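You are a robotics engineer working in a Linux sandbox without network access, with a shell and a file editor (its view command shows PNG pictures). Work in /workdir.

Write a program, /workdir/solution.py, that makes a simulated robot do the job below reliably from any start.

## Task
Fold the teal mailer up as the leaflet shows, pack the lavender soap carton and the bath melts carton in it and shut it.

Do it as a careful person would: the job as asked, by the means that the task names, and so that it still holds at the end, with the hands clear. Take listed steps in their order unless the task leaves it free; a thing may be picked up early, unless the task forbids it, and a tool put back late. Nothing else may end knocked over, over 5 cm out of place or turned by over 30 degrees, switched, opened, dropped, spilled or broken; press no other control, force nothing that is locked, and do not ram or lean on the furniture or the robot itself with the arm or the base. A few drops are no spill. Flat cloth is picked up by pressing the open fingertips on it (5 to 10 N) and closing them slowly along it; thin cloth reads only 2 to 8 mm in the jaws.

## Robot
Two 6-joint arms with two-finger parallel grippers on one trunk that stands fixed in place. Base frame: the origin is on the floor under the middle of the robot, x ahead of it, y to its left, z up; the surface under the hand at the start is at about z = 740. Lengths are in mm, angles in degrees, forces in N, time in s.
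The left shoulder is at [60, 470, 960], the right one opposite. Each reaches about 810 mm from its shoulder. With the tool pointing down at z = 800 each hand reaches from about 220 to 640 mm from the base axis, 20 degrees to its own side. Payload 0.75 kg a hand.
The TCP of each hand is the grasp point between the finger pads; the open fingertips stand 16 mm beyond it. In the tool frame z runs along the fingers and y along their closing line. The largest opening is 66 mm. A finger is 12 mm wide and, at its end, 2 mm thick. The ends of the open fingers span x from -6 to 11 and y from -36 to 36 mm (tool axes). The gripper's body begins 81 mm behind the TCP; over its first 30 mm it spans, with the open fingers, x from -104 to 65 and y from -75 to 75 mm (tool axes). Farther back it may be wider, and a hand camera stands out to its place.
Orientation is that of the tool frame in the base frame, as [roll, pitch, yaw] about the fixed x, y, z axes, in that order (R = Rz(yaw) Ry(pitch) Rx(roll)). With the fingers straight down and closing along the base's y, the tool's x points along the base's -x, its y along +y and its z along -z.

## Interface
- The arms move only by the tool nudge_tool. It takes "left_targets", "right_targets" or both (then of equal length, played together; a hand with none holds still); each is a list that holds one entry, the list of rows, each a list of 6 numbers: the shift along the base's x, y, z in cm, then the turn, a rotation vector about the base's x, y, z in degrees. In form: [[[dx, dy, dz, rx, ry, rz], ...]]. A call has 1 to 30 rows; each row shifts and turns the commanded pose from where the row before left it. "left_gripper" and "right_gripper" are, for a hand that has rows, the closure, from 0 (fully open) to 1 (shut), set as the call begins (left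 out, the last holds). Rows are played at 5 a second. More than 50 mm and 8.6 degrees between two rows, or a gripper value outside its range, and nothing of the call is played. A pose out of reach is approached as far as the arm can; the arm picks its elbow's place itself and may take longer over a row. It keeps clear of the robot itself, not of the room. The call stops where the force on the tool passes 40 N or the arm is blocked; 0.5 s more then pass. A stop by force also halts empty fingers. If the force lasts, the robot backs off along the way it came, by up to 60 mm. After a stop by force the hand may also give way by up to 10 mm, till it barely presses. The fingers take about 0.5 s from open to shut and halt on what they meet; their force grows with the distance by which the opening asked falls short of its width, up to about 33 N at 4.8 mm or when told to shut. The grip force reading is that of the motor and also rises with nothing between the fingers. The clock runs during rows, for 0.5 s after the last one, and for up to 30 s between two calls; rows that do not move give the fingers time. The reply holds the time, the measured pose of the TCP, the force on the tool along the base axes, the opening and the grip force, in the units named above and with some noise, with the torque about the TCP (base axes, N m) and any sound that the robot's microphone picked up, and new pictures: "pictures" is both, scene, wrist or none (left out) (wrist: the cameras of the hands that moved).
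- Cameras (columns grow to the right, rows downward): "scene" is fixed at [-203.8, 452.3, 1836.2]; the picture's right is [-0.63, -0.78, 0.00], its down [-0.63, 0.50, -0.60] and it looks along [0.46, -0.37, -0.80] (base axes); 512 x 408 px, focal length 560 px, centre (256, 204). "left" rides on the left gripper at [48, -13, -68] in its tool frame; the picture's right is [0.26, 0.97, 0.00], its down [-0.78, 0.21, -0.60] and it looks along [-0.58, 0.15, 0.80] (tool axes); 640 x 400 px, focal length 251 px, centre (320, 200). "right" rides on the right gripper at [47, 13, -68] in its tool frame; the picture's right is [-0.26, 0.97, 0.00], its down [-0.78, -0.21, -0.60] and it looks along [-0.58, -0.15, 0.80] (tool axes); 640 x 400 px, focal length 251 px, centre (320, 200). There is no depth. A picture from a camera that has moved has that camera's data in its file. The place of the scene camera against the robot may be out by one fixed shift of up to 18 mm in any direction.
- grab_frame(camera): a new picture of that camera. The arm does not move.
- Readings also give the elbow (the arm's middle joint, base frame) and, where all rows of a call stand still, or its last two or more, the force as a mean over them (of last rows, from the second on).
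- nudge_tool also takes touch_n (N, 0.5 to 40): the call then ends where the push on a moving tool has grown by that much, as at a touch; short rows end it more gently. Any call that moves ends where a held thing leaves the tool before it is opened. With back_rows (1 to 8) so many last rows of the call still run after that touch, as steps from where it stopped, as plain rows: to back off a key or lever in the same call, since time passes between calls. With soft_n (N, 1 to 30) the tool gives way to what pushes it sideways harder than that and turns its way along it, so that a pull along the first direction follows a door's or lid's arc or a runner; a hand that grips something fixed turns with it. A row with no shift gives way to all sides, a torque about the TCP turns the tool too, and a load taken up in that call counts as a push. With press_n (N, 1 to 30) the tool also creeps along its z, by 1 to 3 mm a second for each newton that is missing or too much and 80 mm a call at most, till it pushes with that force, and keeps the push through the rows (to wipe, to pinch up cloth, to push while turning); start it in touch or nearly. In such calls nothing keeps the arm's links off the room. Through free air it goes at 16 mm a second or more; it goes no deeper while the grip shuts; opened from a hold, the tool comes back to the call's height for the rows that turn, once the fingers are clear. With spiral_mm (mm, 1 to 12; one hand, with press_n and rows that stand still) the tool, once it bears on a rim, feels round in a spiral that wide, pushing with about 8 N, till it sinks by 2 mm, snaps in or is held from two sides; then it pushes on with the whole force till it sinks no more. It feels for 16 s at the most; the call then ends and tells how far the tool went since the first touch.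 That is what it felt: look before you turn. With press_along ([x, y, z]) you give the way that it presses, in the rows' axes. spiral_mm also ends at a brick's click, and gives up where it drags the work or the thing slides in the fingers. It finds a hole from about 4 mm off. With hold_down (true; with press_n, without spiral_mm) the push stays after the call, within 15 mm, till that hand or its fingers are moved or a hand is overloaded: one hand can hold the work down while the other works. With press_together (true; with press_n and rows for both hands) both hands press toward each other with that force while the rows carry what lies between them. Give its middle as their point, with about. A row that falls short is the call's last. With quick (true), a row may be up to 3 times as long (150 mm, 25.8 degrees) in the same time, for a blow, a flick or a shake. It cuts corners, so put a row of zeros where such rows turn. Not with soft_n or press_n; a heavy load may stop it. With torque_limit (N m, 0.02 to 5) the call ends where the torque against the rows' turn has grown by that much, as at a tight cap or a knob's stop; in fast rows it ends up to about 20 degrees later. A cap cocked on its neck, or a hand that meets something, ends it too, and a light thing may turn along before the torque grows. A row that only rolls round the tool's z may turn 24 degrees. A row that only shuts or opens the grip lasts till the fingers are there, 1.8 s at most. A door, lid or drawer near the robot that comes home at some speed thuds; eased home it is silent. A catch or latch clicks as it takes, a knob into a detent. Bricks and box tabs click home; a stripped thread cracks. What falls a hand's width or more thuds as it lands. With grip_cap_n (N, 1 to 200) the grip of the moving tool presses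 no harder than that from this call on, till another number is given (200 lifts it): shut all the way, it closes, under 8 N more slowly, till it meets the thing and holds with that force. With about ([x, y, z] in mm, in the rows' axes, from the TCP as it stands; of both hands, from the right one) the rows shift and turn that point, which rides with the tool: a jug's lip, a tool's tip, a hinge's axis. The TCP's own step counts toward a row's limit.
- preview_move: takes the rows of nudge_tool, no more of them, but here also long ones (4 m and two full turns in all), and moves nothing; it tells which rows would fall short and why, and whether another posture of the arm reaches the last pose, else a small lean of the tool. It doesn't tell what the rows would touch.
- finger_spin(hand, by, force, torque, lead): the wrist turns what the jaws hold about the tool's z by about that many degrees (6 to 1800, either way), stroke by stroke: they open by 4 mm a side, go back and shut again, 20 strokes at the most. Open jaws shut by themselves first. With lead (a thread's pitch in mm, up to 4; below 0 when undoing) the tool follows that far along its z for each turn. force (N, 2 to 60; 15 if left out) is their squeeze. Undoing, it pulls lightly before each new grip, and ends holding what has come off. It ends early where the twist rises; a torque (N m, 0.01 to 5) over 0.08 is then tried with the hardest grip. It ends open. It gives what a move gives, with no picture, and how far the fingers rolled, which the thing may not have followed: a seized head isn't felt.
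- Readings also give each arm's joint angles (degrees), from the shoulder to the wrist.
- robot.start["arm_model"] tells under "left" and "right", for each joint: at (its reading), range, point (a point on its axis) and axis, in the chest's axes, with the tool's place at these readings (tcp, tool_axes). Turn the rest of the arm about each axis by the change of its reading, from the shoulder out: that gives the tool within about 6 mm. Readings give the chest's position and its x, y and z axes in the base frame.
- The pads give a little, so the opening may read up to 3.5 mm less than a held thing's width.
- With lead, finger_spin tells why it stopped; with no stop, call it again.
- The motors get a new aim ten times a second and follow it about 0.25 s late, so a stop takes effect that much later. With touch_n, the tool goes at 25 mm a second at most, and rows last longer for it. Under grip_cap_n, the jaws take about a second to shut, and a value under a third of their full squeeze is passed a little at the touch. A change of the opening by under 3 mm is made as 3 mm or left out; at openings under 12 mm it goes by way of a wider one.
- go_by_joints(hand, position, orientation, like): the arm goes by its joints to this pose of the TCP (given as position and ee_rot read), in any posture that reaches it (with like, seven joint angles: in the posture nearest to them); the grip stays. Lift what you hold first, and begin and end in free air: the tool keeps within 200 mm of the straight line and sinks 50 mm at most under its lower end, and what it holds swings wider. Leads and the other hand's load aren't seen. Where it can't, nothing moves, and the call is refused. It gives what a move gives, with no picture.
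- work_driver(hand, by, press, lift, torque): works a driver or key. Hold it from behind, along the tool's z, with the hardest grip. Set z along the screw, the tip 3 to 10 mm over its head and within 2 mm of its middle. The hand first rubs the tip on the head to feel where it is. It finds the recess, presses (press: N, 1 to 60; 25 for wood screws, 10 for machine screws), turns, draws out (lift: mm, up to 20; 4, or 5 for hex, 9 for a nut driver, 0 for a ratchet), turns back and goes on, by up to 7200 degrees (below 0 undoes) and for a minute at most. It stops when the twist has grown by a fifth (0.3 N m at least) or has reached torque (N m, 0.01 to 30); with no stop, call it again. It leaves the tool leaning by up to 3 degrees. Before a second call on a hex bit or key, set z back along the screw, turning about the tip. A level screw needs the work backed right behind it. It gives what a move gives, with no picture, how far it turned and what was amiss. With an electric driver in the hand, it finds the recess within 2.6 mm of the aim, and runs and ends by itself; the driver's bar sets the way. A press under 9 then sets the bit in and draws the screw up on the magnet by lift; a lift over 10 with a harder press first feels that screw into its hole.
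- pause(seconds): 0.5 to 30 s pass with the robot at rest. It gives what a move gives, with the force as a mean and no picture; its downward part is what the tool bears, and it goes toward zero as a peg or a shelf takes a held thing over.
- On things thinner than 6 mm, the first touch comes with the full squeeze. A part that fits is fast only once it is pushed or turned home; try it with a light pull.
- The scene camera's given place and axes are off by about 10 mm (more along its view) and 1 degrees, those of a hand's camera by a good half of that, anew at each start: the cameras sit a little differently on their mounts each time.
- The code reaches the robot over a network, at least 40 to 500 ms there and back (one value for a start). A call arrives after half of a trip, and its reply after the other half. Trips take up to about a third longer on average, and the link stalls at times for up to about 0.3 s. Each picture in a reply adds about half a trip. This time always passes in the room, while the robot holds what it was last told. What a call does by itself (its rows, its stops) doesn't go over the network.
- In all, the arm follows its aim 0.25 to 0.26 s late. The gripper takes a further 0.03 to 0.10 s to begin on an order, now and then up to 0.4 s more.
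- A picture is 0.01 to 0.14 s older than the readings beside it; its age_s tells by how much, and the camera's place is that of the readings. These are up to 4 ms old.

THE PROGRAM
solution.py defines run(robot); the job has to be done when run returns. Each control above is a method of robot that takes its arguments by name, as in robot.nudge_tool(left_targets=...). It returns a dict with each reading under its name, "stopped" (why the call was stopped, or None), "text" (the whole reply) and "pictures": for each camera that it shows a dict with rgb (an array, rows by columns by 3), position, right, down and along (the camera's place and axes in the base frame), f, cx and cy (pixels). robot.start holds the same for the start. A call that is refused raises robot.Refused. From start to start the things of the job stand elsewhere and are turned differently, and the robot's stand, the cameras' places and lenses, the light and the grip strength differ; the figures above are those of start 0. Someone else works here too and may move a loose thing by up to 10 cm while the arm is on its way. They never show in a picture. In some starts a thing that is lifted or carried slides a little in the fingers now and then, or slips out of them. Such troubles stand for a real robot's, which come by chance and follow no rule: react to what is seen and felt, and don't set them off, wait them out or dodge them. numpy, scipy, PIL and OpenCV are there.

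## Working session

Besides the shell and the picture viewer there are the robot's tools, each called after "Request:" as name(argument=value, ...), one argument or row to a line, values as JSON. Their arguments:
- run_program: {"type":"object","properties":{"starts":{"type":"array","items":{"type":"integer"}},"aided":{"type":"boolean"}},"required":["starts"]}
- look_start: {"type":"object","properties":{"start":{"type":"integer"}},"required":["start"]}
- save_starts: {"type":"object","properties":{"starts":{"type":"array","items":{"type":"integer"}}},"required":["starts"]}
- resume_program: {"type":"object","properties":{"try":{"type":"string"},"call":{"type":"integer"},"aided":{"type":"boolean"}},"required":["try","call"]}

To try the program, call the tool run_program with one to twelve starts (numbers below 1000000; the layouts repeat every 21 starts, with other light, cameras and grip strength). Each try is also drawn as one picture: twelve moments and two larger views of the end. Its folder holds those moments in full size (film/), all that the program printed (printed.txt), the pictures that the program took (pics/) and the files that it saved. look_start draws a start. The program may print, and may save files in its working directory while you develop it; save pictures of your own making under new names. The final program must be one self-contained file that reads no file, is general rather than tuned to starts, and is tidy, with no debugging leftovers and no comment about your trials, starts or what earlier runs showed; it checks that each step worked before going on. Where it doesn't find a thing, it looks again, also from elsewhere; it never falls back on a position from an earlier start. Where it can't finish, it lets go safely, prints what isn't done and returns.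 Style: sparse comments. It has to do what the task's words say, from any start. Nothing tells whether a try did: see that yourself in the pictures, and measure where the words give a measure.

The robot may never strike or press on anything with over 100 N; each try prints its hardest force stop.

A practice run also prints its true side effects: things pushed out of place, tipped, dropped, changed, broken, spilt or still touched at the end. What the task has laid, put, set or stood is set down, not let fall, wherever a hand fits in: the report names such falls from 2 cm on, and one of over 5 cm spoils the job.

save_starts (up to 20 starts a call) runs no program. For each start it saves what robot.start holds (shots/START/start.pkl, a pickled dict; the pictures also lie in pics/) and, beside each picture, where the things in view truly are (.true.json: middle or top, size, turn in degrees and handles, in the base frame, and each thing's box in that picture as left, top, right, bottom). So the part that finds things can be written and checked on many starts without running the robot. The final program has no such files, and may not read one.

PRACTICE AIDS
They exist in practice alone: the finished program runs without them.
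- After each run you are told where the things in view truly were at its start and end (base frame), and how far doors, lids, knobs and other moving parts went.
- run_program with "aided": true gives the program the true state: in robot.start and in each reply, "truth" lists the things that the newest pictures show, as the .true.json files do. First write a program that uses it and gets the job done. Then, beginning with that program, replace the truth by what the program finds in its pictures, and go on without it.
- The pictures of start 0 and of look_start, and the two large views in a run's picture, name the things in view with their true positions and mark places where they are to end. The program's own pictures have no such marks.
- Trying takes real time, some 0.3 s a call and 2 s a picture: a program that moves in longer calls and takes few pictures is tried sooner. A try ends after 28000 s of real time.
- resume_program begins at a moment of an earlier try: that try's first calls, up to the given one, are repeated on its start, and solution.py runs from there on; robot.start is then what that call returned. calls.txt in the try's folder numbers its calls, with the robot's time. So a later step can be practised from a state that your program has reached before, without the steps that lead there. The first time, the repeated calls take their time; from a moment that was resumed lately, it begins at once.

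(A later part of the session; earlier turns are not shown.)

```bash
cd /workdir; cat src/b_arm.py src/c_box.py
```

```text
# ---------------------------------------------------------------- motion

STIFFNESS = vec(1.38, 4.4, 5.1, 0.85, 1.3, 0.4)
SAG = vec(0, 0.11, 0.12, 0, 0.1, 0)
PLAY = vec(0.26, 0.15, 0.36, 0.11, 0.11, 0.28)
PLAY_LOADED = vec(0, 0.05, 0.03, 0, 0, 0)


class Arm:
    """One arm: its calibration, the pose that it is meant to have and the pose that it was told."""

    def __init__(self, hand):
        self.hand, self.side = hand, SIDE[hand]
        self.offset, self.shift, self.mount = np.zeros(6), np.zeros(3), np.zeros(6)
        self.bias, self.slack, self.push = np.zeros(6), np.zeros(6), np.zeros(3)
        self.q = self.aim = self.told = None
        self.point = TIP

    def read(self, reply):
        h = self.hand
        q = np.delete(np.array(reply[h + '_joint angles'], float), 2)
        p, R = np.array(reply[h + '_position']), Rotation.from_euler('xyz', reply[h + '_ee_rot'], degrees=True).as_matrix()
        self.q = q + np.clip(inverse(h, p, R, q, steps=2)[0] - q, -0.07, 0.07)
        self.read_pose = p, R
        self.force = np.array(reply.get(h + '_mean force', reply[h + '_force']))
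        self.width = reply[h + '_gripper_width']

    def pose(self, q=None, point=TIP):
        """True place of a point of the tool, and the tool's true axes."""
        p, R = forward(self.hand, (self.q if q is None else q) + self.offset)
        return p + self.shift + R @ point, R

    def solve(self, p, R, q, point=TIP, margin=2.0):
        q, error = inverse(self.hand, p - self.shift - R @ point, R, q + self.offset, margin)
        return q - self.offset, error

    def posture(self, way):
        """Joint angles for a waypoint, with the wrist bent down."""
        best = None
        for roll in (0, 110, -110):
            q, error = self.solve(way.p, way.R, vec(45, 10, 100, 0, 60, roll), way.point)
            cost = 100 * error + 1000 * (q[4] < 8) + abs(q[3]) + abs(q[5]) / 2
            if error < 3 and (best is None or cost < best[0]):
                best = cost, q
        if best is None:
            raise Failed(f'the {self.hand} arm cannot reach {way.p.round()}')
        return best[1]

    def torque(self, q, push):
        return jacobian(self.hand, q, self.point)[2][:3].T @ push / 1000

    def command(self, q, push):
        """The pose to ask for so that the joints come to q, pushing with that force."""
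        load, torque = weight_torque(self.hand, q), self.torque(q, push)
        q = q + self.bias - SAG * load + self.slack * (PLAY + PLAY_LOADED * np.abs(load - torque)) + torque / STIFFNESS
        return forward(self.hand, np.clip(q, Q_LOW + 0.5, Q_HIGH - 0.5))


class Way:
    """A waypoint: where a point of the tool goes, the tool's axes, and the force it pushes with."""

    def __init__(self, p=None, R=None, push=(0, 0, 0), point=TIP, q=None):
        self.p, self.R, self.push, self.point, self.q = p, R, np.array(push, float), np.array(point, float), q


class Body:
    def __init__(self, robot):
        self.robot = robot
        self.arms = {h: Arm(h) for h in HANDS}
        self.pictures, self.heard = {}, []
        self.take(robot.start)
        for arm in self.arms.values():
            arm.aim, arm.told = arm.q, arm.read_pose

    def take(self, reply):
        self.reply = reply
        for arm in self.arms.values():
            arm.read(reply)
        return reply

    def sync(self, hand, q):
        """Go to these joint angles by an absolute order, so that the commanded pose is known."""
        arm = self.arms[hand]
        arm.slack, arm.push = np.sign(q - arm.q), np.zeros(3)
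        p, R = arm.command(q, arm.push)
        self.take(self.robot.go_by_joints(hand=hand, position=p.tolist(), like=np.insert(q, 2, 0).tolist(),
                                          orientation=Rotation.from_matrix(R).as_euler('xyz', degrees=True).tolist()))
        arm.aim, arm.told = q, (p, R)

    def plan(self, paths, step, turn):
        """Joint angles and pushes, row by row, along each hand's waypoints."""
        rows = {h: [(self.arms[h].aim, self.arms[h].push)] for h in paths}
        for i in range(max(map(len, paths.values()))):
            legs, n = {}, 1
            for h, path in paths.items():
                q0, push0 = rows[h][-1]
                way = path[i] if i < len(path) else Way(push=push0)
                p0, R0 = self.arms[h].pose(q0, way.point)
                p1, R1 = self.arms[h].pose(way.q, way.point) if way.q is not None else (way.p, way.R)
                d = np.zeros(3) if p1 is None else p1 - p0
                w = np.zeros(3) if R1 is None else log_rot(R1 @ R0.T)
                legs[h] = way, q0, push0, p0, R0, d, w
                n = max(n, np.linalg.norm(d) / step, np.degrees(np.linalg.norm(w)) / turn, np.linalg.norm(way.push - push0) / 3)
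                if way.q is not None:
                    n = max(n, np.abs(way.q - q0).max() / turn, np.abs(way.q - q0)[:3].sum() * 9 / step)
            n = int(np.ceil(n - 1e-6))
            for h, (way, q0, push0, p0, R0, d, w) in legs.items():
                for t in np.arange(1, n + 1) / n:
                    last = rows[h][-1][0]
                    if way.q is not None:
                        q = q0 + (way.q - q0) * t
                    else:
                        q, error = self.arms[h].solve(p0 + d * t, exp_rot(w * t) @ R0, last, way.point)
                        if error > 3 or q[4] < 6 or np.abs(q - last).max() > 25:
                            raise Failed(f'the {h} arm cannot reach {np.round(p0 + d * t)} ({error:.0f}, {q.round()})')
                    rows[h].append((q, push0 + (way.push - push0) * t))
        return rows

    def move(self, step=12, turn=5, grip=None, squeeze=200, **paths):
        """Play the waypoints of one hand or both together."""
        paths = {h: p if isinstance(p, list) else [p] for h, p in paths.items()}
        plan, arms, poses = self.plan(paths, step, turn), [self.arms[h] for h in paths], []
        for k in range(1, len(plan[arms[0].hand])):
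            poses.append([])
            for arm in arms:
                (q0, push0), (q, push) = plan[arm.hand][k - 1:k + 1]
                arm.point = paths[arm.hand][-1].point
                arm.slack = np.clip(arm.slack + (q - q0 + 0.3 * arm.torque(q, push - push0) / STIFFNESS) / 0.12, -1, 1)
                poses[-1].append(arm.command(q, push))
        while poses:
            rows, done, told = [], [], [arm.told for arm in arms]
            for k, pose in enumerate(poses):
                legs = np.array([np.r_[(p - p0) / 10, np.degrees(log_rot(R @ R0.T))] for (p, R), (p0, R0) in zip(pose, told)])
                n = int(max(np.linalg.norm(legs[:, :3], axis=1).max() / 4.8, np.linalg.norm(legs[:, 3:], axis=1).max() / 8.4)) + 1
                if len(rows) + n > 30:
                    break
                rows, done, told = rows + [legs / n] * n, done + [k] * n, pose
            order = {arm.hand + '_targets': [np.array(rows)[:, i].tolist()] for i, arm in enumerate(arms)}
            if grip:
                order.update({h + '_gripper': float(np.clip(1 - w / 66, 0, 1)) for h, w in grip.items()}, grip_cap_n=squeeze)
            stopped = self.take(self.robot.nudge_tool(**order))['stopped']
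            for arm, pose in zip(arms, told):
                arm.told = arm.read_pose if stopped else pose
            if not stopped:
                poses = poses[done[-1] + 1:]
            elif 'left the tool' in stopped:
                poses = poses[done[int(re.search(r'row (\d+)', stopped)[1]) - 1]:]
            else:
                for arm in arms:
                    arm.aim, arm.push, arm.slack = arm.q, np.zeros(3), np.zeros(6)
                raise Failed(stopped)
        for arm in arms:
            arm.aim, arm.push = plan[arm.hand][-1]

    def settle(self, *hands, within=1.0, tries=3):
        """In free air: take out what the soft joints leave between aim and place."""
        for _ in range(tries):
            off = [h for h in hands if np.linalg.norm(self.arms[h].pose()[0] - self.arms[h].pose(self.arms[h].aim)[0]) > within]
            if not off:
                return
            for h in off:
                arm = self.arms[h]
                error = arm.aim - arm.q
                turned = (error * arm.slack < 0) & (np.abs(error) > 0.08)
                arm.slack = np.where(turned, np.sign(error), arm.slack)
                arm.bias = np.clip(arm.bias + 0.8 * error, -2, 2)
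            self.move(**{h: Way() for h in off})


# ---------------------------------------------------------------- the mailer
# Box frame: u to the right, v toward the lid, w up from the table. Outlines are those of the flat blank.

CARD = 2.8


def both(half):
    return half + [(-u, v) for u, v in half[::-1] if u]


def blank():
    """Each panel's parent, a point and the axis of its crease, and its outline."""
    panels = {
        'base': (None, (0, 0), X, both([(93.2, -56.3), (93.2, 56.3)])),
        'front': ('base', (0, -56.3), -X, both([(0, -109), (7.5, -112), (11, -119), (91, -119), (91, -56.3)])),
        'back': ('base', (0, 56.3), X, both([(91, 56.3), (91, 119.5)])),
        'lid': ('back', (0, 119.5), X, both([(82.2, 119.5), (82.2, 229.3)])),
        'tuck': ('lid', (0, 229.3), X, both([(77, 229.3), (76.5, 265), (75, 273), (71, 279), (65, 283.3), (57, 285)]))}
    ear = [(90, 59.5), (139, 59.5), (142, 62.5), (142, 101.8), (118, 115.2), (90, 117.5)]
    wing = [(82.2, 122.5), (91, 124.2), (100, 128), (108, 133.5), (116, 141), (128, 156), (136, 170), (136, 203), (82.2, 223)]
    for hand in HANDS:
        s = -SIDE[hand]
        for name, parent, crease, outline in (
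                ('outer', 'base', 93.2, [(93.2, -57.3), (156.3, -57.3), (156.3, 57.3), (93.2, 57.3)]),
                ('top', hand + ' outer', 156.3, [(156.3, -53.2), (163.2, -53.2), (163.2, 53.2), (156.3, 53.2)]),
                ('inner', hand + ' top', 163.2, [(163.2, -53), (225, -50), (225, 50), (163.2, 53)]),
                ('front ear', 'front', 90, [(u, -v) for u, v in ear[::-1]]),
                ('back ear', 'back', 90, ear),
                ('wing', 'lid', 82.2, wing)):
            panels[f'{hand} {name}'] = parent, (s * crease, 0), -s * Y, [(s * u, v) for u, v in outline[::int(s)]]
    return {n: (parent, vec(*at, CARD / 2), axis, np.array(outline, float)) for n, (parent, at, axis, outline) in panels.items()}


PANELS = blank()


class Mailer:
    """Where the mailer lies and how far each crease is folded."""

    def __init__(self, x, y, yaw, folds=()):
        self.x, self.y, self.yaw = x, y, yaw
        self.folds = {**dict.fromkeys(PANELS, 0.0), **dict(folds)}
        self.R = rot(Z, yaw)
        self.U, self.V = self.R[:, 0], self.R[:, 1]

    def folded(self, folds):
        return Mailer(self.x, self.y, self.yaw, {**self.folds, **folds})

    def frame(self, panel):
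        parent, at, axis, _ = PANELS[panel]
        if parent is None:
            return vec(self.x, self.y, TABLE), self.R
        p, R = self.frame(parent)
        turned = R @ rot(axis, self.folds[panel])
        return p + (R - turned) @ at, turned

    def at(self, u, v, w=0.0, panel='base'):
        p, R = self.frame(panel)
        return p + R @ vec(u, v, w)


def aim_tool(along, camera):
    """Tool axes with the fingers along that way and the camera's side as near as can be to the other."""
    z = unit(along)
    x = unit(camera - z * (z @ camera))
    return np.column_stack([x, cross(z, x), z])


def finger(R, toward, width):
    """Tip of the finger that stands on that side of the tool."""
    return TIP + Y * np.sign(R[:, 1] @ toward) * width / 2
```

```bash
cd /workdir; cat src/f_job.py
```

```text
# ---------------------------------------------------------------- the job

NEAR, WORK = Mailer(315, -25, -115), Mailer(435, -30, -90)


def other(hand):
    return HANDS[hand == 'left']


def sin(degrees):
    return np.sin(np.radians(degrees))


def cos(degrees):
    return np.cos(np.radians(degrees))


class Job:
    def __init__(self, robot):
        self.robot, self.body = robot, Body(robot)
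        self.arms = self.body.arms
        self.box = None

    def tool(self, hand, tilt, bearing, camera):
        """Tool axes: leaning by tilt toward the hand's own side (bearing 0), the lid (90) or the robot (-90)."""
        out = -SIDE[hand] * self.box.U
        back = sin(tilt) * (cos(bearing) * out + sin(bearing) * self.box.V) + cos(tilt) * Z
        return aim_tool(-back, cos(camera) * out + sin(camera) * self.box.V)

    def spot(self, hand, u, v, w=0.0, panel='base', folds=()):
        """A point of the mailer, with u counted toward that hand's side."""
        name = panel if panel in PANELS else f'{hand} {panel}'
        folds = {n if n in PANELS else f'{hand} {n}': a for n, a in dict(folds).items()}
        return self.box.folded(folds).at(-SIDE[hand] * u, v, w, name)

    def go(self, hand, ways, width=None, step=12, squeeze=200):
        """Play one hand's waypoints; if the other holds the mailer down, it braces against their pushes."""
        paths, holder = {hand: ways if isinstance(ways, list) else [ways]}, self.arms[other(hand)]
        pushes = [way.push * vec(1, 1, 0) for way in paths[hand]]
        if holder.push[2] < -12 and (np.any(pushes) or np.any(holder.push[:2])):
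            paths[holder.hand] = [Way(push=holder.push[2] * Z - 0.8 * push) for push in pushes]
        self.body.move(step=step, grip=None if width is None else {hand: width}, squeeze=squeeze, **paths)

    def wait(self, seconds):
        self.body.take(self.robot.pause(seconds=seconds))

    def travel(self, hand, way, width=None, then=()):
        """Swing through free air to a waypoint."""
        self.body.move(step=45, turn=12, grip=None if width is None else {hand: width},
                       **{hand: [Way(q=self.arms[hand].posture(way), point=way.point), *then]})

    def withdraw(self, hand, distance=60, width=None):
        """Take the hand back along its fingers and up."""
        arm = self.arms[hand]
        p, R = arm.pose(arm.aim)
        self.go(hand, [Way(p + 8 * Z), Way(p + 8 * Z - distance * R[:, 2])], width, 25)

    def plant(self, hand, p, force, point=TIP):
        """Set a fingertip down from just above and press; gives the place where it bears."""
        arm = self.arms[hand]
        self.go(hand, Way(p + 7 * Z, point=point), step=8)
        self.body.settle(hand, within=1.5)
        for depth in (0, 2, 4, 6, 8, 11):
            self.go(hand, [Way(p - depth * Z, point=point), Way(push=-min(force, 6) * Z, point=point)], step=4)
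            at = arm.pose(point=point)[0]
            if arm.force[2] > 3.5 and at[2] > p[2] - depth - 0.3:
                break
        else:
            raise Failed(f'the {hand} hand found nothing to press on')
        arm.aim = arm.solve(at, arm.pose(arm.aim)[1], arm.aim, point)[0]
        if force > 6:
            self.go(hand, Way(push=-force * Z, point=point))
        return at

    def hold(self, hand, u, v, tilt, bearing, camera, force=25):
        """Press the mailer to the table with the shut fingers."""
        R = self.tool(hand, tilt, bearing, camera)
        p = self.spot(hand, u, v, CARD)
        self.travel(hand, Way(p + 20 * Z - 85 * R[:, 2], R), 0, [Way(p + 20 * Z)])
        self.plant(hand, p + 2.5 * sin(tilt) * Z, force)

    def drag(self, goal, grips, tools):
        """Slide the mailer to a new place under a fingertip of each hand."""
        start, force = self.box, 9
        for h in HANDS:
            p, R = start.at(*grips[h], CARD), tools[h]
            self.travel(h, Way(p + 20 * Z - 85 * R[:, 2], R), 0, [Way(p + 20 * Z)])
        first = {h: self.plant(h, start.at(*grips[h], CARD + 2.5), force) for h in HANDS}
        paths = {h: [] for h in HANDS}
        for t in np.linspace(0, 1, 5)[1:]:
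            box = Mailer(start.x + (goal.x - start.x) * t, start.y + (goal.y - start.y) * t, start.yaw + wrap(goal.yaw - start.yaw) * t)
            turn = box.R @ start.R.T
            for h, path in paths.items():
                p = box.at(0, 0) + turn @ (first[h] - start.at(0, 0))
                path.append(Way(p, tools[h], force * (0.6 * unit(p - (path[-1].p if path else first[h]) + 1e-6) - Z)))
        self.body.move(step=14, **paths)
        show(self.body, 'dragged', *HANDS)
        self.body.move(**{h: Way(push=-3 * Z) for h in HANDS})
        ends = {h: self.arms[h].pose() for h in HANDS}
        self.body.move(step=25, **{h: [Way(p + 8 * Z), Way(p + 20 * Z - 85 * R[:, 2])] for h, (p, R) in ends.items()})

    def slide(self, hand, shift):
        """Take the mailer along under the fingertip that holds it."""
        arm = self.arms[hand]
        self.go(hand, Way(push=-9 * Z))
        self.go(hand, [Way(push=5 * unit(shift) - 9 * Z), Way(arm.pose(arm.aim)[0] + shift, push=5 * unit(shift) - 9 * Z), Way(push=-3 * Z)], step=16)

    def pry(self, hand, edge, out, pivot, axis, camera, angle, force, seconds=1.5):
        """Raise a flat panel's edge by friction till its crease keeps a bend. Gives the table's height as felt, or None."""
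        arm, holder, width = self.arms[hand], self.arms[other(hand)], 24
        R = aim_tool(-cos(13) * Z - sin(13) * out, camera)
        point, along = finger(R, out, width), np.cross(Z, out)
        push = force * (along * np.clip(unit(holder.pose()[0] - edge) @ along, -0.15, 0.15) - out)
        self.travel(hand, Way(edge + 5 * out + 45 * Z, R, point=point), width)
        at = self.plant(hand, edge + 5 * out, 5, point)
        floor = Z * (at - edge)[2]
        self.go(hand, [Way(edge + floor - out, push=push - 5 * Z, point=point), Way(push=push - 1.5 * Z, point=point)])
        met = arm.pose(point=point)[0]
        edge, pivot = edge + out * ((met - edge) @ out), pivot * vec(1, 1, 0) + TABLE * Z
        ways = [Way(floor + pivot + rot(axis, a) @ (edge - pivot), rot(axis, 0.85 * a) @ R, rot(axis, 0.7 * a) @ push, point)
                for a in np.linspace(0, angle, 6)[1:]]
        self.go(hand, ways, step=7)
        self.wait(seconds)
        away = rot(axis, angle) @ out
        slip = (ways[-1].p - arm.pose(point=point)[0]) @ away
        show(self.body, f'pried {slip:.1f} floor {floor[2]:.1f}', hand)
        clear = Way(edge + 14 * out + Z * (ways[-1].p - edge + 5)[2], R, point=point)
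        self.go(hand, [Way(ways[-1].p + 3 * away, point=point), clear], step=16)
        return floor if slip < 7 else None

    def hook(self, hand, edge, out, R, depth, width=0, point=TIP):
        """Bring a fingertip down before a raised edge; gives the waypoint under that edge."""
        self.travel(hand, Way(edge + 16 * out + 30 * Z, R, point=point), width, [Way(edge + 10 * out + 3.5 * Z, point=point)])
        self.body.settle(hand)
        show(self.body, 'low', hand)
        return Way(edge - depth * out + 3.5 * Z, point=point)

    def bend(self, hand, panel, u, v, folds, R, force=0.0, gap=1.0):
        """Waypoint with the shut tips against the outside of a panel that is folded so far."""
        p, inward = self.spot(hand, u, v, -gap, panel, folds), self.spot(hand, u, v, 1 - gap, panel, folds)
        return Way(p, R, force * (inward - p))

    def crease(self, hand, way, seconds):
        """Push on till the tips have come to the waypoint, and give the crease time to set."""
        arm, force = self.arms[hand], np.linalg.norm(way.push)
        inward = way.push / force
        for _ in range(3):
            short = (way.p - arm.pose()[0]) @ inward
            if short < 1:
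                break
            force += min(0.5 * short, 2.5)
            self.go(hand, Way(push=force * inward))
        self.wait(seconds)
        show(self.body, f'crease {force:.1f} short {(way.p - arm.pose()[0]) @ inward:.1f}', hand)

    def raise_back(self, hand):
        self.hold(other(hand), 10, -30, 42, 0, 90)
        self.locate()
        box, side = self.box, -SIDE[hand] * self.box.U
        out = cos(20) * box.V + sin(20) * side
        floor = self.pry(hand, self.spot(hand, 102, 215.6), out, box.at(0, 56.3), box.U, side - sin(20) * out, 33, 6.5)
        floor = cheat(self, floor, {'back': 6})

        R = self.tool(hand, 59, 0, -90)
        point = finger(R, -Z, 66)
        ways = [self.hook(hand, self.spot(hand, 77, 255) + floor, side, R, 15, 66, point)]
        for angle in (20, 40, 65, 90, 65, 42):
            R = aim_tool(self.tool(hand, 68, angle / 6, 0)[:, 2], rot(box.U, 0.75 * angle) @ -box.V)
            ways.append(Way(self.spot(hand, 58, 250, -3, 'lid', {'back': angle, 'lid': 7}), R, point=point))
        self.go(hand, ways[:5], step=16)
        self.wait(2)
        show(self.body, '90', hand)
        self.go(hand, ways[5:] + [Way(ways[-1].p + 45 * side + 15 * Z, point=point)], step=22)
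        show(self.body, 'rel', hand)
        self.slide(other(hand), 60 * X)
        self.withdraw(other(hand))

    def crease_back(self, hand):
        def way(angle, u, v, gap, tilt, bearing=0, force=1.5):
            return self.bend(hand, 'lid', u, v, {'back': angle, 'lid': max(v - 120, 0) / 16}, self.tool(hand, tilt, bearing, bearing - 90), force, gap)
        self.hold(other(hand), 150, 10, 43, 8, 90)
        self.locate()
        rest = self.box.folds['back']
        self.go(hand, [way(rest - 8, 125, 250, 10, 70, 0, 0), way(rest - 8, 60, 250, 10, 70, 0, 0)], 0, step=22)
        ways = [way(60, 55, 250, 8, 70), way(78, 55, 245, 6, 68, 15), way(93, 50, 195, 2, 60, 45), way(104, 40, 140, 2, 52, 52, 2),
                way(116, 30, 108, 2, 44, 45, 4), way(135, 25, 105, 2, 33, 35, 5.5), way(151, 25, 104, 2, 24, 30, 9)]
        self.go(hand, ways, step=16)
        self.crease(hand, ways[-1], 6)
        self.go(hand, [Way(w.p, w.R) for w in ways[-2:2:-1]] + [way(74, 50, 150, 3, 56, 55, 0), way(66, 190, 165, 3, 45, 30, 0)], step=22)
        self.withdraw(other(hand))

    def raise_front(self, hand):
        self.hold(other(hand), 27, 2, 27, -5, 90, 28)
        self.locate()
        box, side = self.box, -SIDE[hand] * self.box.U
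        floor = self.pry(hand, self.spot(hand, 70, -119), -box.V, box.at(0, -56.3), -box.U, -side, 55, 9.5, 3)
        floor = cheat(self, floor, {'front': 25})
        self.go(hand, Way(self.spot(hand, 85, -125, 75), self.tool(hand, 0, 0, 180)), step=20)
        self.withdraw(other(hand), 90)
        self.travel(hand, Way(self.spot(hand, 85, -125, 75), self.tool(hand, 0, 0, -90)), 0)
        self.hold(other(hand), 135, 15, 30, 0, 0)
        self.locate()
        ways = [self.hook(hand, self.spot(hand, 30, -116) + floor, -box.V, self.tool(hand, 30, -90, -90), 3)]
        for angle, v, gap, tilt, force in ((35, -104, 12, 30, 4), (55, -102, 7, 30, 4), (80, -102, 5, 30, 4.5), (105, -102, 4, 28, 5),
                                           (122, -102, 3, 24, 5.5), (136, -102, 3, 20, 6), (151, -102, 3, 15, 9)):
            ways.append(self.bend(hand, 'front', 30, v, {'front': angle}, self.tool(hand, tilt, -90, -90), force, gap))
        ways[1].push = ways[2].push = 5 * unit(box.V + 0.3 * Z)
        for w in ways:
            self.go(hand, w, step=9)
            show(self.body, 'carry', hand)
        self.crease(hand, ways[-1], 6)
        self.go(hand, [Way(w.p, w.R) for w in ways[-2:1:-1]] + [Way(self.spot(hand, 62, -120, 100))], step=16)
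        self.withdraw(other(hand), 90)

    def right_wall(self, hand, wall):
        """Nudge the front or back wall upright again."""
        s = 1 if wall == 'back' else -1
        R = self.tool(hand, 56, 22 * s, 90 + 22 * s)
        ways = [self.bend(hand, wall, u, 100 * s, {wall: angle}, R, force, 4) for u, angle, force in ((150, 62, 0), (78, 62, 0), (78, 92, 2))]
        self.travel(hand, ways[0], 0, ways[1:2])
        self.go(hand, [ways[2], ways[2], ways[1], ways[0]], step=14)

    def fold_ear(self, hand, wall):
        s, ear = (1 if wall == 'back' else -1), wall + ' ear'
        first, last = (10, -35) if s > 0 else (-10, 10)

        def way(angle, force=0.0, gap=2.0, u=130):
            R = self.tool(hand, 45, first + (last - first) * angle / 135, 90)
            return self.bend(hand, ear, u, 88 * s, {ear: angle}, R, force, gap)
        self.travel(hand, way(0, 0, 20, 200), 0, [way(0, 0, 20)])
        ways = [way(0, 0, 8), way(30, 1.5, 5), way(60, 1.5), way(90, 2), way(115, 2), way(136, 2)]
        self.go(hand, ways, step=12)
        self.crease(hand, ways[-1], 6)
        self.go(hand, [way(115), way(90), way(65), Way(self.spot(hand, 175, 30 * s, 75))], step=18)

    def wall_tool(self, hand, tilt, lean=10):
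        return rot(self.box.U, lean) @ self.tool(hand, tilt, 0, -90)

    def raise_side(self, hand):
        box, side = self.box, -SIDE[hand] * self.box.U
        floor = self.pry(hand, self.spot(hand, 225, -5), side, self.spot(hand, 156, 0), np.cross(side, Z), -box.V, 44, 7.5)
        floor = cheat(self, floor, {hand + ' top': 15})
        R = self.wall_tool(hand, 60, 0)
        point = finger(R, -Z, 66)
        ways = [self.hook(hand, self.spot(hand, 223, -10) + floor, side, R, 38, 66, point)]
        for angle in (8, 25, 45, 65, 86):
            p = self.spot(hand, 178, -10, -1, 'inner', {'outer': angle, 'top': 20, 'inner': 3})
            ways.append(Way(p + floor, self.wall_tool(hand, 62 - angle / 4, angle / 12), point=point))
        for w in ways:
            self.go(hand, w, step=14)
            show(self.body, 'up', hand)
        self.wait(1)
        self.go(hand, [ways[-2], ways[-3], Way(ways[-3].p + 12 * side - 10 * Z, point=point),
                       Way(ways[-3].p + 75 * side + 50 * Z, point=point), Way(ways[-3].p + 115 * side + 25 * Z, point=point)], step=25)
        show(self.body, 'let go', hand)

    def roll_wall(self, hand):
        side = -SIDE[hand] * self.box.U

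        def way(outer, turn, width, tilt, force=0.0, gap=0.5):
            R = self.wall_tool(hand, tilt)
            top = min(0.7 * turn, 90)
            w = self.bend(hand, 'inner', 199, -10, {'outer': outer, 'top': top, 'inner': turn - top}, R, force, gap)
            w.point = finger(R, -side, width)
            return w
        ways = [way(40, 12, 58, 46, 0, 25), way(45, 15, 58, 46, 0, 5), way(68, 22, 58, 46, 1.5), way(90, 24, 58, 46, 2), way(90, 42, 58, 46, 3),
                way(90, 60, 58, 41, 3.5), way(90, 78, 58, 34, 3.5)]
        for w in ways:
            self.go(hand, w, 58, step=14)
            show(self.body, 'over', hand)
        snap(self.body, 'up', hand, az=180, el=5)
        for turn, width, tilt, force in ((95, 52, 25, 3.5), (112, 45, 15, 3), (132, 36, 7, 2), (155, 23, 2, 1), (180, 9, 0, 0)):
            w = way(90, turn, width, tilt, force)
            self.go(hand, w, width, step=8)
            show(self.body, f'roll {turn} w{self.arms[hand].width}', hand)
            if turn in (95, 155):
                snap(self.body, str(turn), hand, az=180, el=5)
        self.go(hand, Way(point=w.point), 0)
        self.wait(1)
        show(self.body, f'pinched w{self.arms[hand].width}', hand)
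        self.go(hand, Way(), 30)
        show(self.body, 'open', hand)
        snap(self.body, 'open', hand, 'scene', az=180)

    def grasp_tools(self, hand, carton):
        """Tool axes that reach the carton across its short side, the most upright first."""
        x, y, yaw, size = carton
        home = unit(vec(60 - x, 470 * SIDE[hand] - y, 0))
        long = rot(Z, yaw)[:, 1]
        for lean in (0, 10, 20, 30):
            back = unit(Z + np.tan(np.radians(lean)) * (long * (home @ long) + 0.4 * (home - long * (home @ long))))
            for camera in sorted((long, -long), key=lambda c: -c @ home):
                yield aim_tool(-back, camera)

    def carry_carton(self, hand, carton, goal, yaws, clear):
        """Take the carton and set it down at the goal, turned to one of these yaws."""
        arm, (x, y, yaw, size) = self.arms[hand], carton
        p = vec(x, y, TABLE + 6)
        for R, turn in ((R, rot(Z, to - yaw)) for R in self.grasp_tools(hand, carton) for to in yaws):
            try:
                q = [arm.posture(Way(at + z * Z, axes)) for at, axes in ((p, R), (goal, turn @ R)) for z in (0, clear)]
            except Failed:
                continue
            if max(np.abs(j[5]) for j in q) < 160 and max(j[1] for j in q) < 66:
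                break
        else:
            raise Failed('a carton is out of reach')
        self.travel(hand, Way(p + 80 * Z, R), 66, [Way(p + 30 * Z)])
        self.body.settle(hand)
        self.go(hand, Way(p), step=10)
        self.body.move(grip={hand: 0}, squeeze=9, **{hand: Way()})
        self.wait(0.7)
        show(self.body, f'gripped {arm.width}', hand)
        self.go(hand, [Way(p + 15 * Z), Way(p + clear * Z)], step=20)
        self.body.move(step=30, turn=10, **{hand: [Way(q=q[3]), Way(goal + 20 * Z)]})
        self.body.settle(hand)
        self.go(hand, Way(goal + 5 * Z), step=6)
        self.body.move(grip={hand: size[0] + 9}, **{hand: Way()})
        self.go(hand, [Way(goal + 25 * Z), Way(goal + clear * Z)], step=20)
```

```bash
cd /workdir; cat dev/dbg.py dev/e28.py dev/mk.sh dev/mk2.sh dev/last.sh dev/load.py
```

```text
import pickle, traceback
np.set_printoptions(precision=1,suppress=True,linewidth=200)
LOG=[]
def log(*a):
    open('log.txt','a').write(' '.join(str(x) for x in a)+'\n')
_take=Body.take
KNOWN=('time','left_','right_','chest','left joints','right joints')
def take(self,reply):
    _take(self,reply)
    self.n=getattr(self,'n',-1)+1
    self.T={x['name'].replace('teal mailer ',''):x for x in reply.get('truth',[])}
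    extra=[l for l in reply['text'].split('\n') if not l.startswith(KNOWN)]
    if extra and "grown" not in reply["text"]: log('   !',self.n,' / '.join(extra)[:260])
    return reply
Body.take=take
_move=Body.move
def move(self,*a,**k):
    _move(self,*a,**k)
    LOG.append({h:dict(q=r.q,aim=r.aim,told=r.told,push=r.push,slack=r.slack,bias=r.bias,F=r.force,T=self.reply[h+'_torque'],moved=h in k) for h,r in self.arms.items()})
Body.move=move
def short(n): return ''.join(w[0] for w in n.split()).upper()
def show(b,tag,*hands):
    ALL=not hands
    m=b.T.get('teal mailer',{})
    s=' '.join(f"{h[0]}:e{ints(b.arms[h].pose()[0]-b.arms[h].pose(b.arms[h].aim)[0])} F{ints(b.arms[h].force)}" for h in hands)
    log(f"#{b.n} {b.reply['time']:.0f}s {tag} {s} |",ints(m.get('centre',[])[:2]),m.get('yaw'),m.get('tilt') or '',' '.join(f"{short(n)}={x["now"]:.0f}" for n,x in sorted(b.T.items()) if 'now' in x and abs(x['now'])>1.5 and (ALL or abs(x['now']-b.__dict__.setdefault('shown',{}).get(n,0))>1.5)),b.robot.contacts() if type(b.robot).__name__=='Mock' else '')
    b.__dict__.setdefault('shown',{}).update({n:x['now'] for n,x in b.T.items() if 'now' in x and abs(x['now']-b.__dict__.get('shown',{}).get(n,0))>1.5})
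def tool(hand,tilt,az,roll):
    """fingers lean by tilt toward the azimuth az (deg, mirrored for left); roll 0: camera side faces back to the shoulder"""
    s=SIDE[hand]
    return rot(Z,-s*az)@rot(Y,-tilt)@rot(Z,s*roll)@np.diag([-1.,1,-1])
def run(robot):
    try: main(robot)
    except Exception as e:
        log('EXC',repr(e),*[f'{f.name}:{f.lineno}' for f in traceback.extract_tb(e.__traceback__)][1:])
        if type(robot).__name__=='Mock': robot.draw('fail',az=270); robot.draw('fail',az=180)
    pickle.dump(LOG,open('moves.pkl','wb'))
CAL15={'left':([-0.3,-0.1,0.1,1.4,-1.2,-0.2],[-2.8,1.5,-0.7]),'right':([0.9,-0.1,0,-2.9,-0.7,2.1],[-2.9,2.7,-0.3])}
def peek(b,*cams):
    for c in cams: r=b.robot.grab_frame(camera=c); b.n+=1; b.T.update({x['name'].replace('teal mailer ',''):x for x in r.get('truth',[])})
def truth_frame(b):
    m=b.T['teal mailer']; c=vec(m['centre'][0],m['centre'][1],TABLE); R=rot(Z,m['yaw'])
    return (lambda u,v,w=0:c+R@vec(u,v,w)),R
import base64
def checkpoint(b,name,**v):
    pickle.dump(dict(t=b.reply['time'],n=b.n,arms={h:a.__dict__ for h,a in b.arms.items()},v=v),open(name+'.ck','wb')); log('CHECKPOINT',name,b.n,b.reply['time'])
def restore(robot):
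    d=pickle.loads(base64.b64decode(STATE)); b=Body(robot); b.n=d['n']
    for h in HANDS: b.arms[h].__dict__.update(d['arms'][h])
    return b,d['v']
def touch(b,h,p,point=TIP,f=4):
    a=b.arms[h]
    b.move(**{h:Way(p+12*Z,point=point)},step=8); b.settle(h,within=1)
    b.move(**{h:Way(p+5*Z,point=point)},step=3)
    f0=a.force[2]; z=a.pose(point=point)[0][2]; out=[]
    for k in np.arange(3.5,-12,-1.5):
        b.move(**{h:Way(p+k*Z,point=point)})
        z1=a.pose(point=point)[0][2]; out.append(f'{k:.0f}:{z1-p[2]:.1f}/{a.force[2]-f0:.0f}')
        if a.force[2]-f0>f and z-z1<.75: break
        z=z1
    log('touch',h,*out,a.pose(point=point)[0]-p)
    return a.pose(point=point)[0]
NAMES={'front':'front wall','back':'back wall','lid':'lid','tuck':'tuck flap'}
for h in HANDS: NAMES.update({f'{h} outer':f'{h} outer wall',f'{h} top':f'{h} wall top',f'{h} inner':f'{h} inner wall',f'{h} front ear':f'{h} front ear',f'{h} back ear':f'{h} back ear',f'{h} wing':f'{h} lid wing'})
def truth_box(b):
    m=b.T['teal mailer']
    return Mailer(m['centre'][0],m['centre'][1],m['yaw'],{k:b.T[n]['now'] for k,n in NAMES.items() if n in b.T})

def ints(v): return ','.join(str(int(round(x))) for x in v)
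def snap(b,tag='',*cams,**k):
    if type(b.robot).__name__=='Mock': b.robot.draw(tag,**k)
    else: peek(b,*cams)
def begin(robot):
    b=Body(robot)
    for h in HANDS:
        a=b.arms[h]; a.offset,a.shift=map(np.array,CAL15[h])
        b.sync(h,a.solve(vec(340,250*SIDE[h],900),tool(h,10,60,0),vec(40,10,100,0,60,0))[0])
    peek(b,'scene'); return b
def wait(b,t): b.take(b.robot.pause(seconds=t))
def job(robot):
    j=Job(robot); b=j.body
    if 'STATE' in globals():
        d=pickle.loads(base64.b64decode(STATE)); b.n=d['n']
        for h in HANDS: b.arms[h].__dict__.update(d['arms'][h])
    else:
        for h in HANDS:
            a=b.arms[h]; a.offset,a.shift=map(np.array,CAL15[h])
            b.sync(h,a.solve(vec(300,330*SIDE[h],900),tool(h,10,60,0),vec(40,10,100,0,60,0))[0])
    peek(b,'scene'); j.box=truth_box(b); return j,b
def locate(self,*a,**k): self.box=truth_box(self.body)
Job.locate=locate

def cheat(j,floor,folds):
    if floor is not None: return floor
    if type(j.robot).__name__!='Mock': raise Failed('slipped')
    j.robot.set_folds(folds); return .4*Z

CARTONS={'left':'lavender soap carton','right':'bath melts carton'}
def truth_carton(b,h):
    c=b.T[CARTONS[h]]; return c['centre'][0],c['centre'][1],c['yaw'],(52,76,19) if h=='left' else (46,70,18)
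def steps(j,b):
    h='right'; o='left'
    def back(): j.raise_back(h); peek(b,'scene'); j.locate(); j.crease_back(h)
    def p2(): j.drag(Mailer(430,-25,-86),{'left':(-72,-15),'right':(72,-15)},{x:aim_tool(-Z-.25*SIDE[x]*Y,X) for x in HANDS})
    def front(): j.raise_front(h)
    def ears():
        for x in ('left','right'):
            j.hold(other(x),42,0,15,0,90,22); j.locate()
            for wall in ('back','front'):
                j.fold_ear(x,wall); j.locate()
            if x=='left': j.withdraw(other(x),80)
        show(b,'before nudge')
        for wall in ('front','back'): j.right_wall(h,wall)
    def side(): j.raise_side(h)
    def rolled(): j.roll_wall(h)
    return [back,p2,front,ears,side,rolled]
def main(robot):
    j,b=job(robot); S=steps(j,b); names=[f.__name__ for f in S]
    for f in S[names.index(FIRST):names.index(LAST)+1]:
        f(); peek(b,'scene'); j.locate(); show(b,f.__name__); snap(b,f.__name__); checkpoint(b,f.__name__)
cd /workdir; cat src/*.py dev/dbg.py "$1" > solution.py
[ -n "$2" ] && python3 -c "
import base64,pickle,sys
d=open('$2','rb').read(); open('solution.py','a').write('\nSTATE=%r\n'%base64.b64encode(d))"
python3 -c "import ast;ast.parse(open('solution.py').read())"
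# usage: mk2.sh file first last [ck]
cd /workdir; sh dev/mk.sh $1 $4; echo "FIRST,LAST='$2','$3'" >> solution.py
cd /workdir; d=$(ls -d runs/* | tail -1); echo $d; cat $d/log.txt | tail -${1:-60}
import glob,pickle,sys,json
for f in sorted(glob.glob('/workdir/src/*.py')): exec(compile(open(f).read(),f,'exec'))
np.set_printoptions(precision=2,suppress=True,linewidth=200)
```

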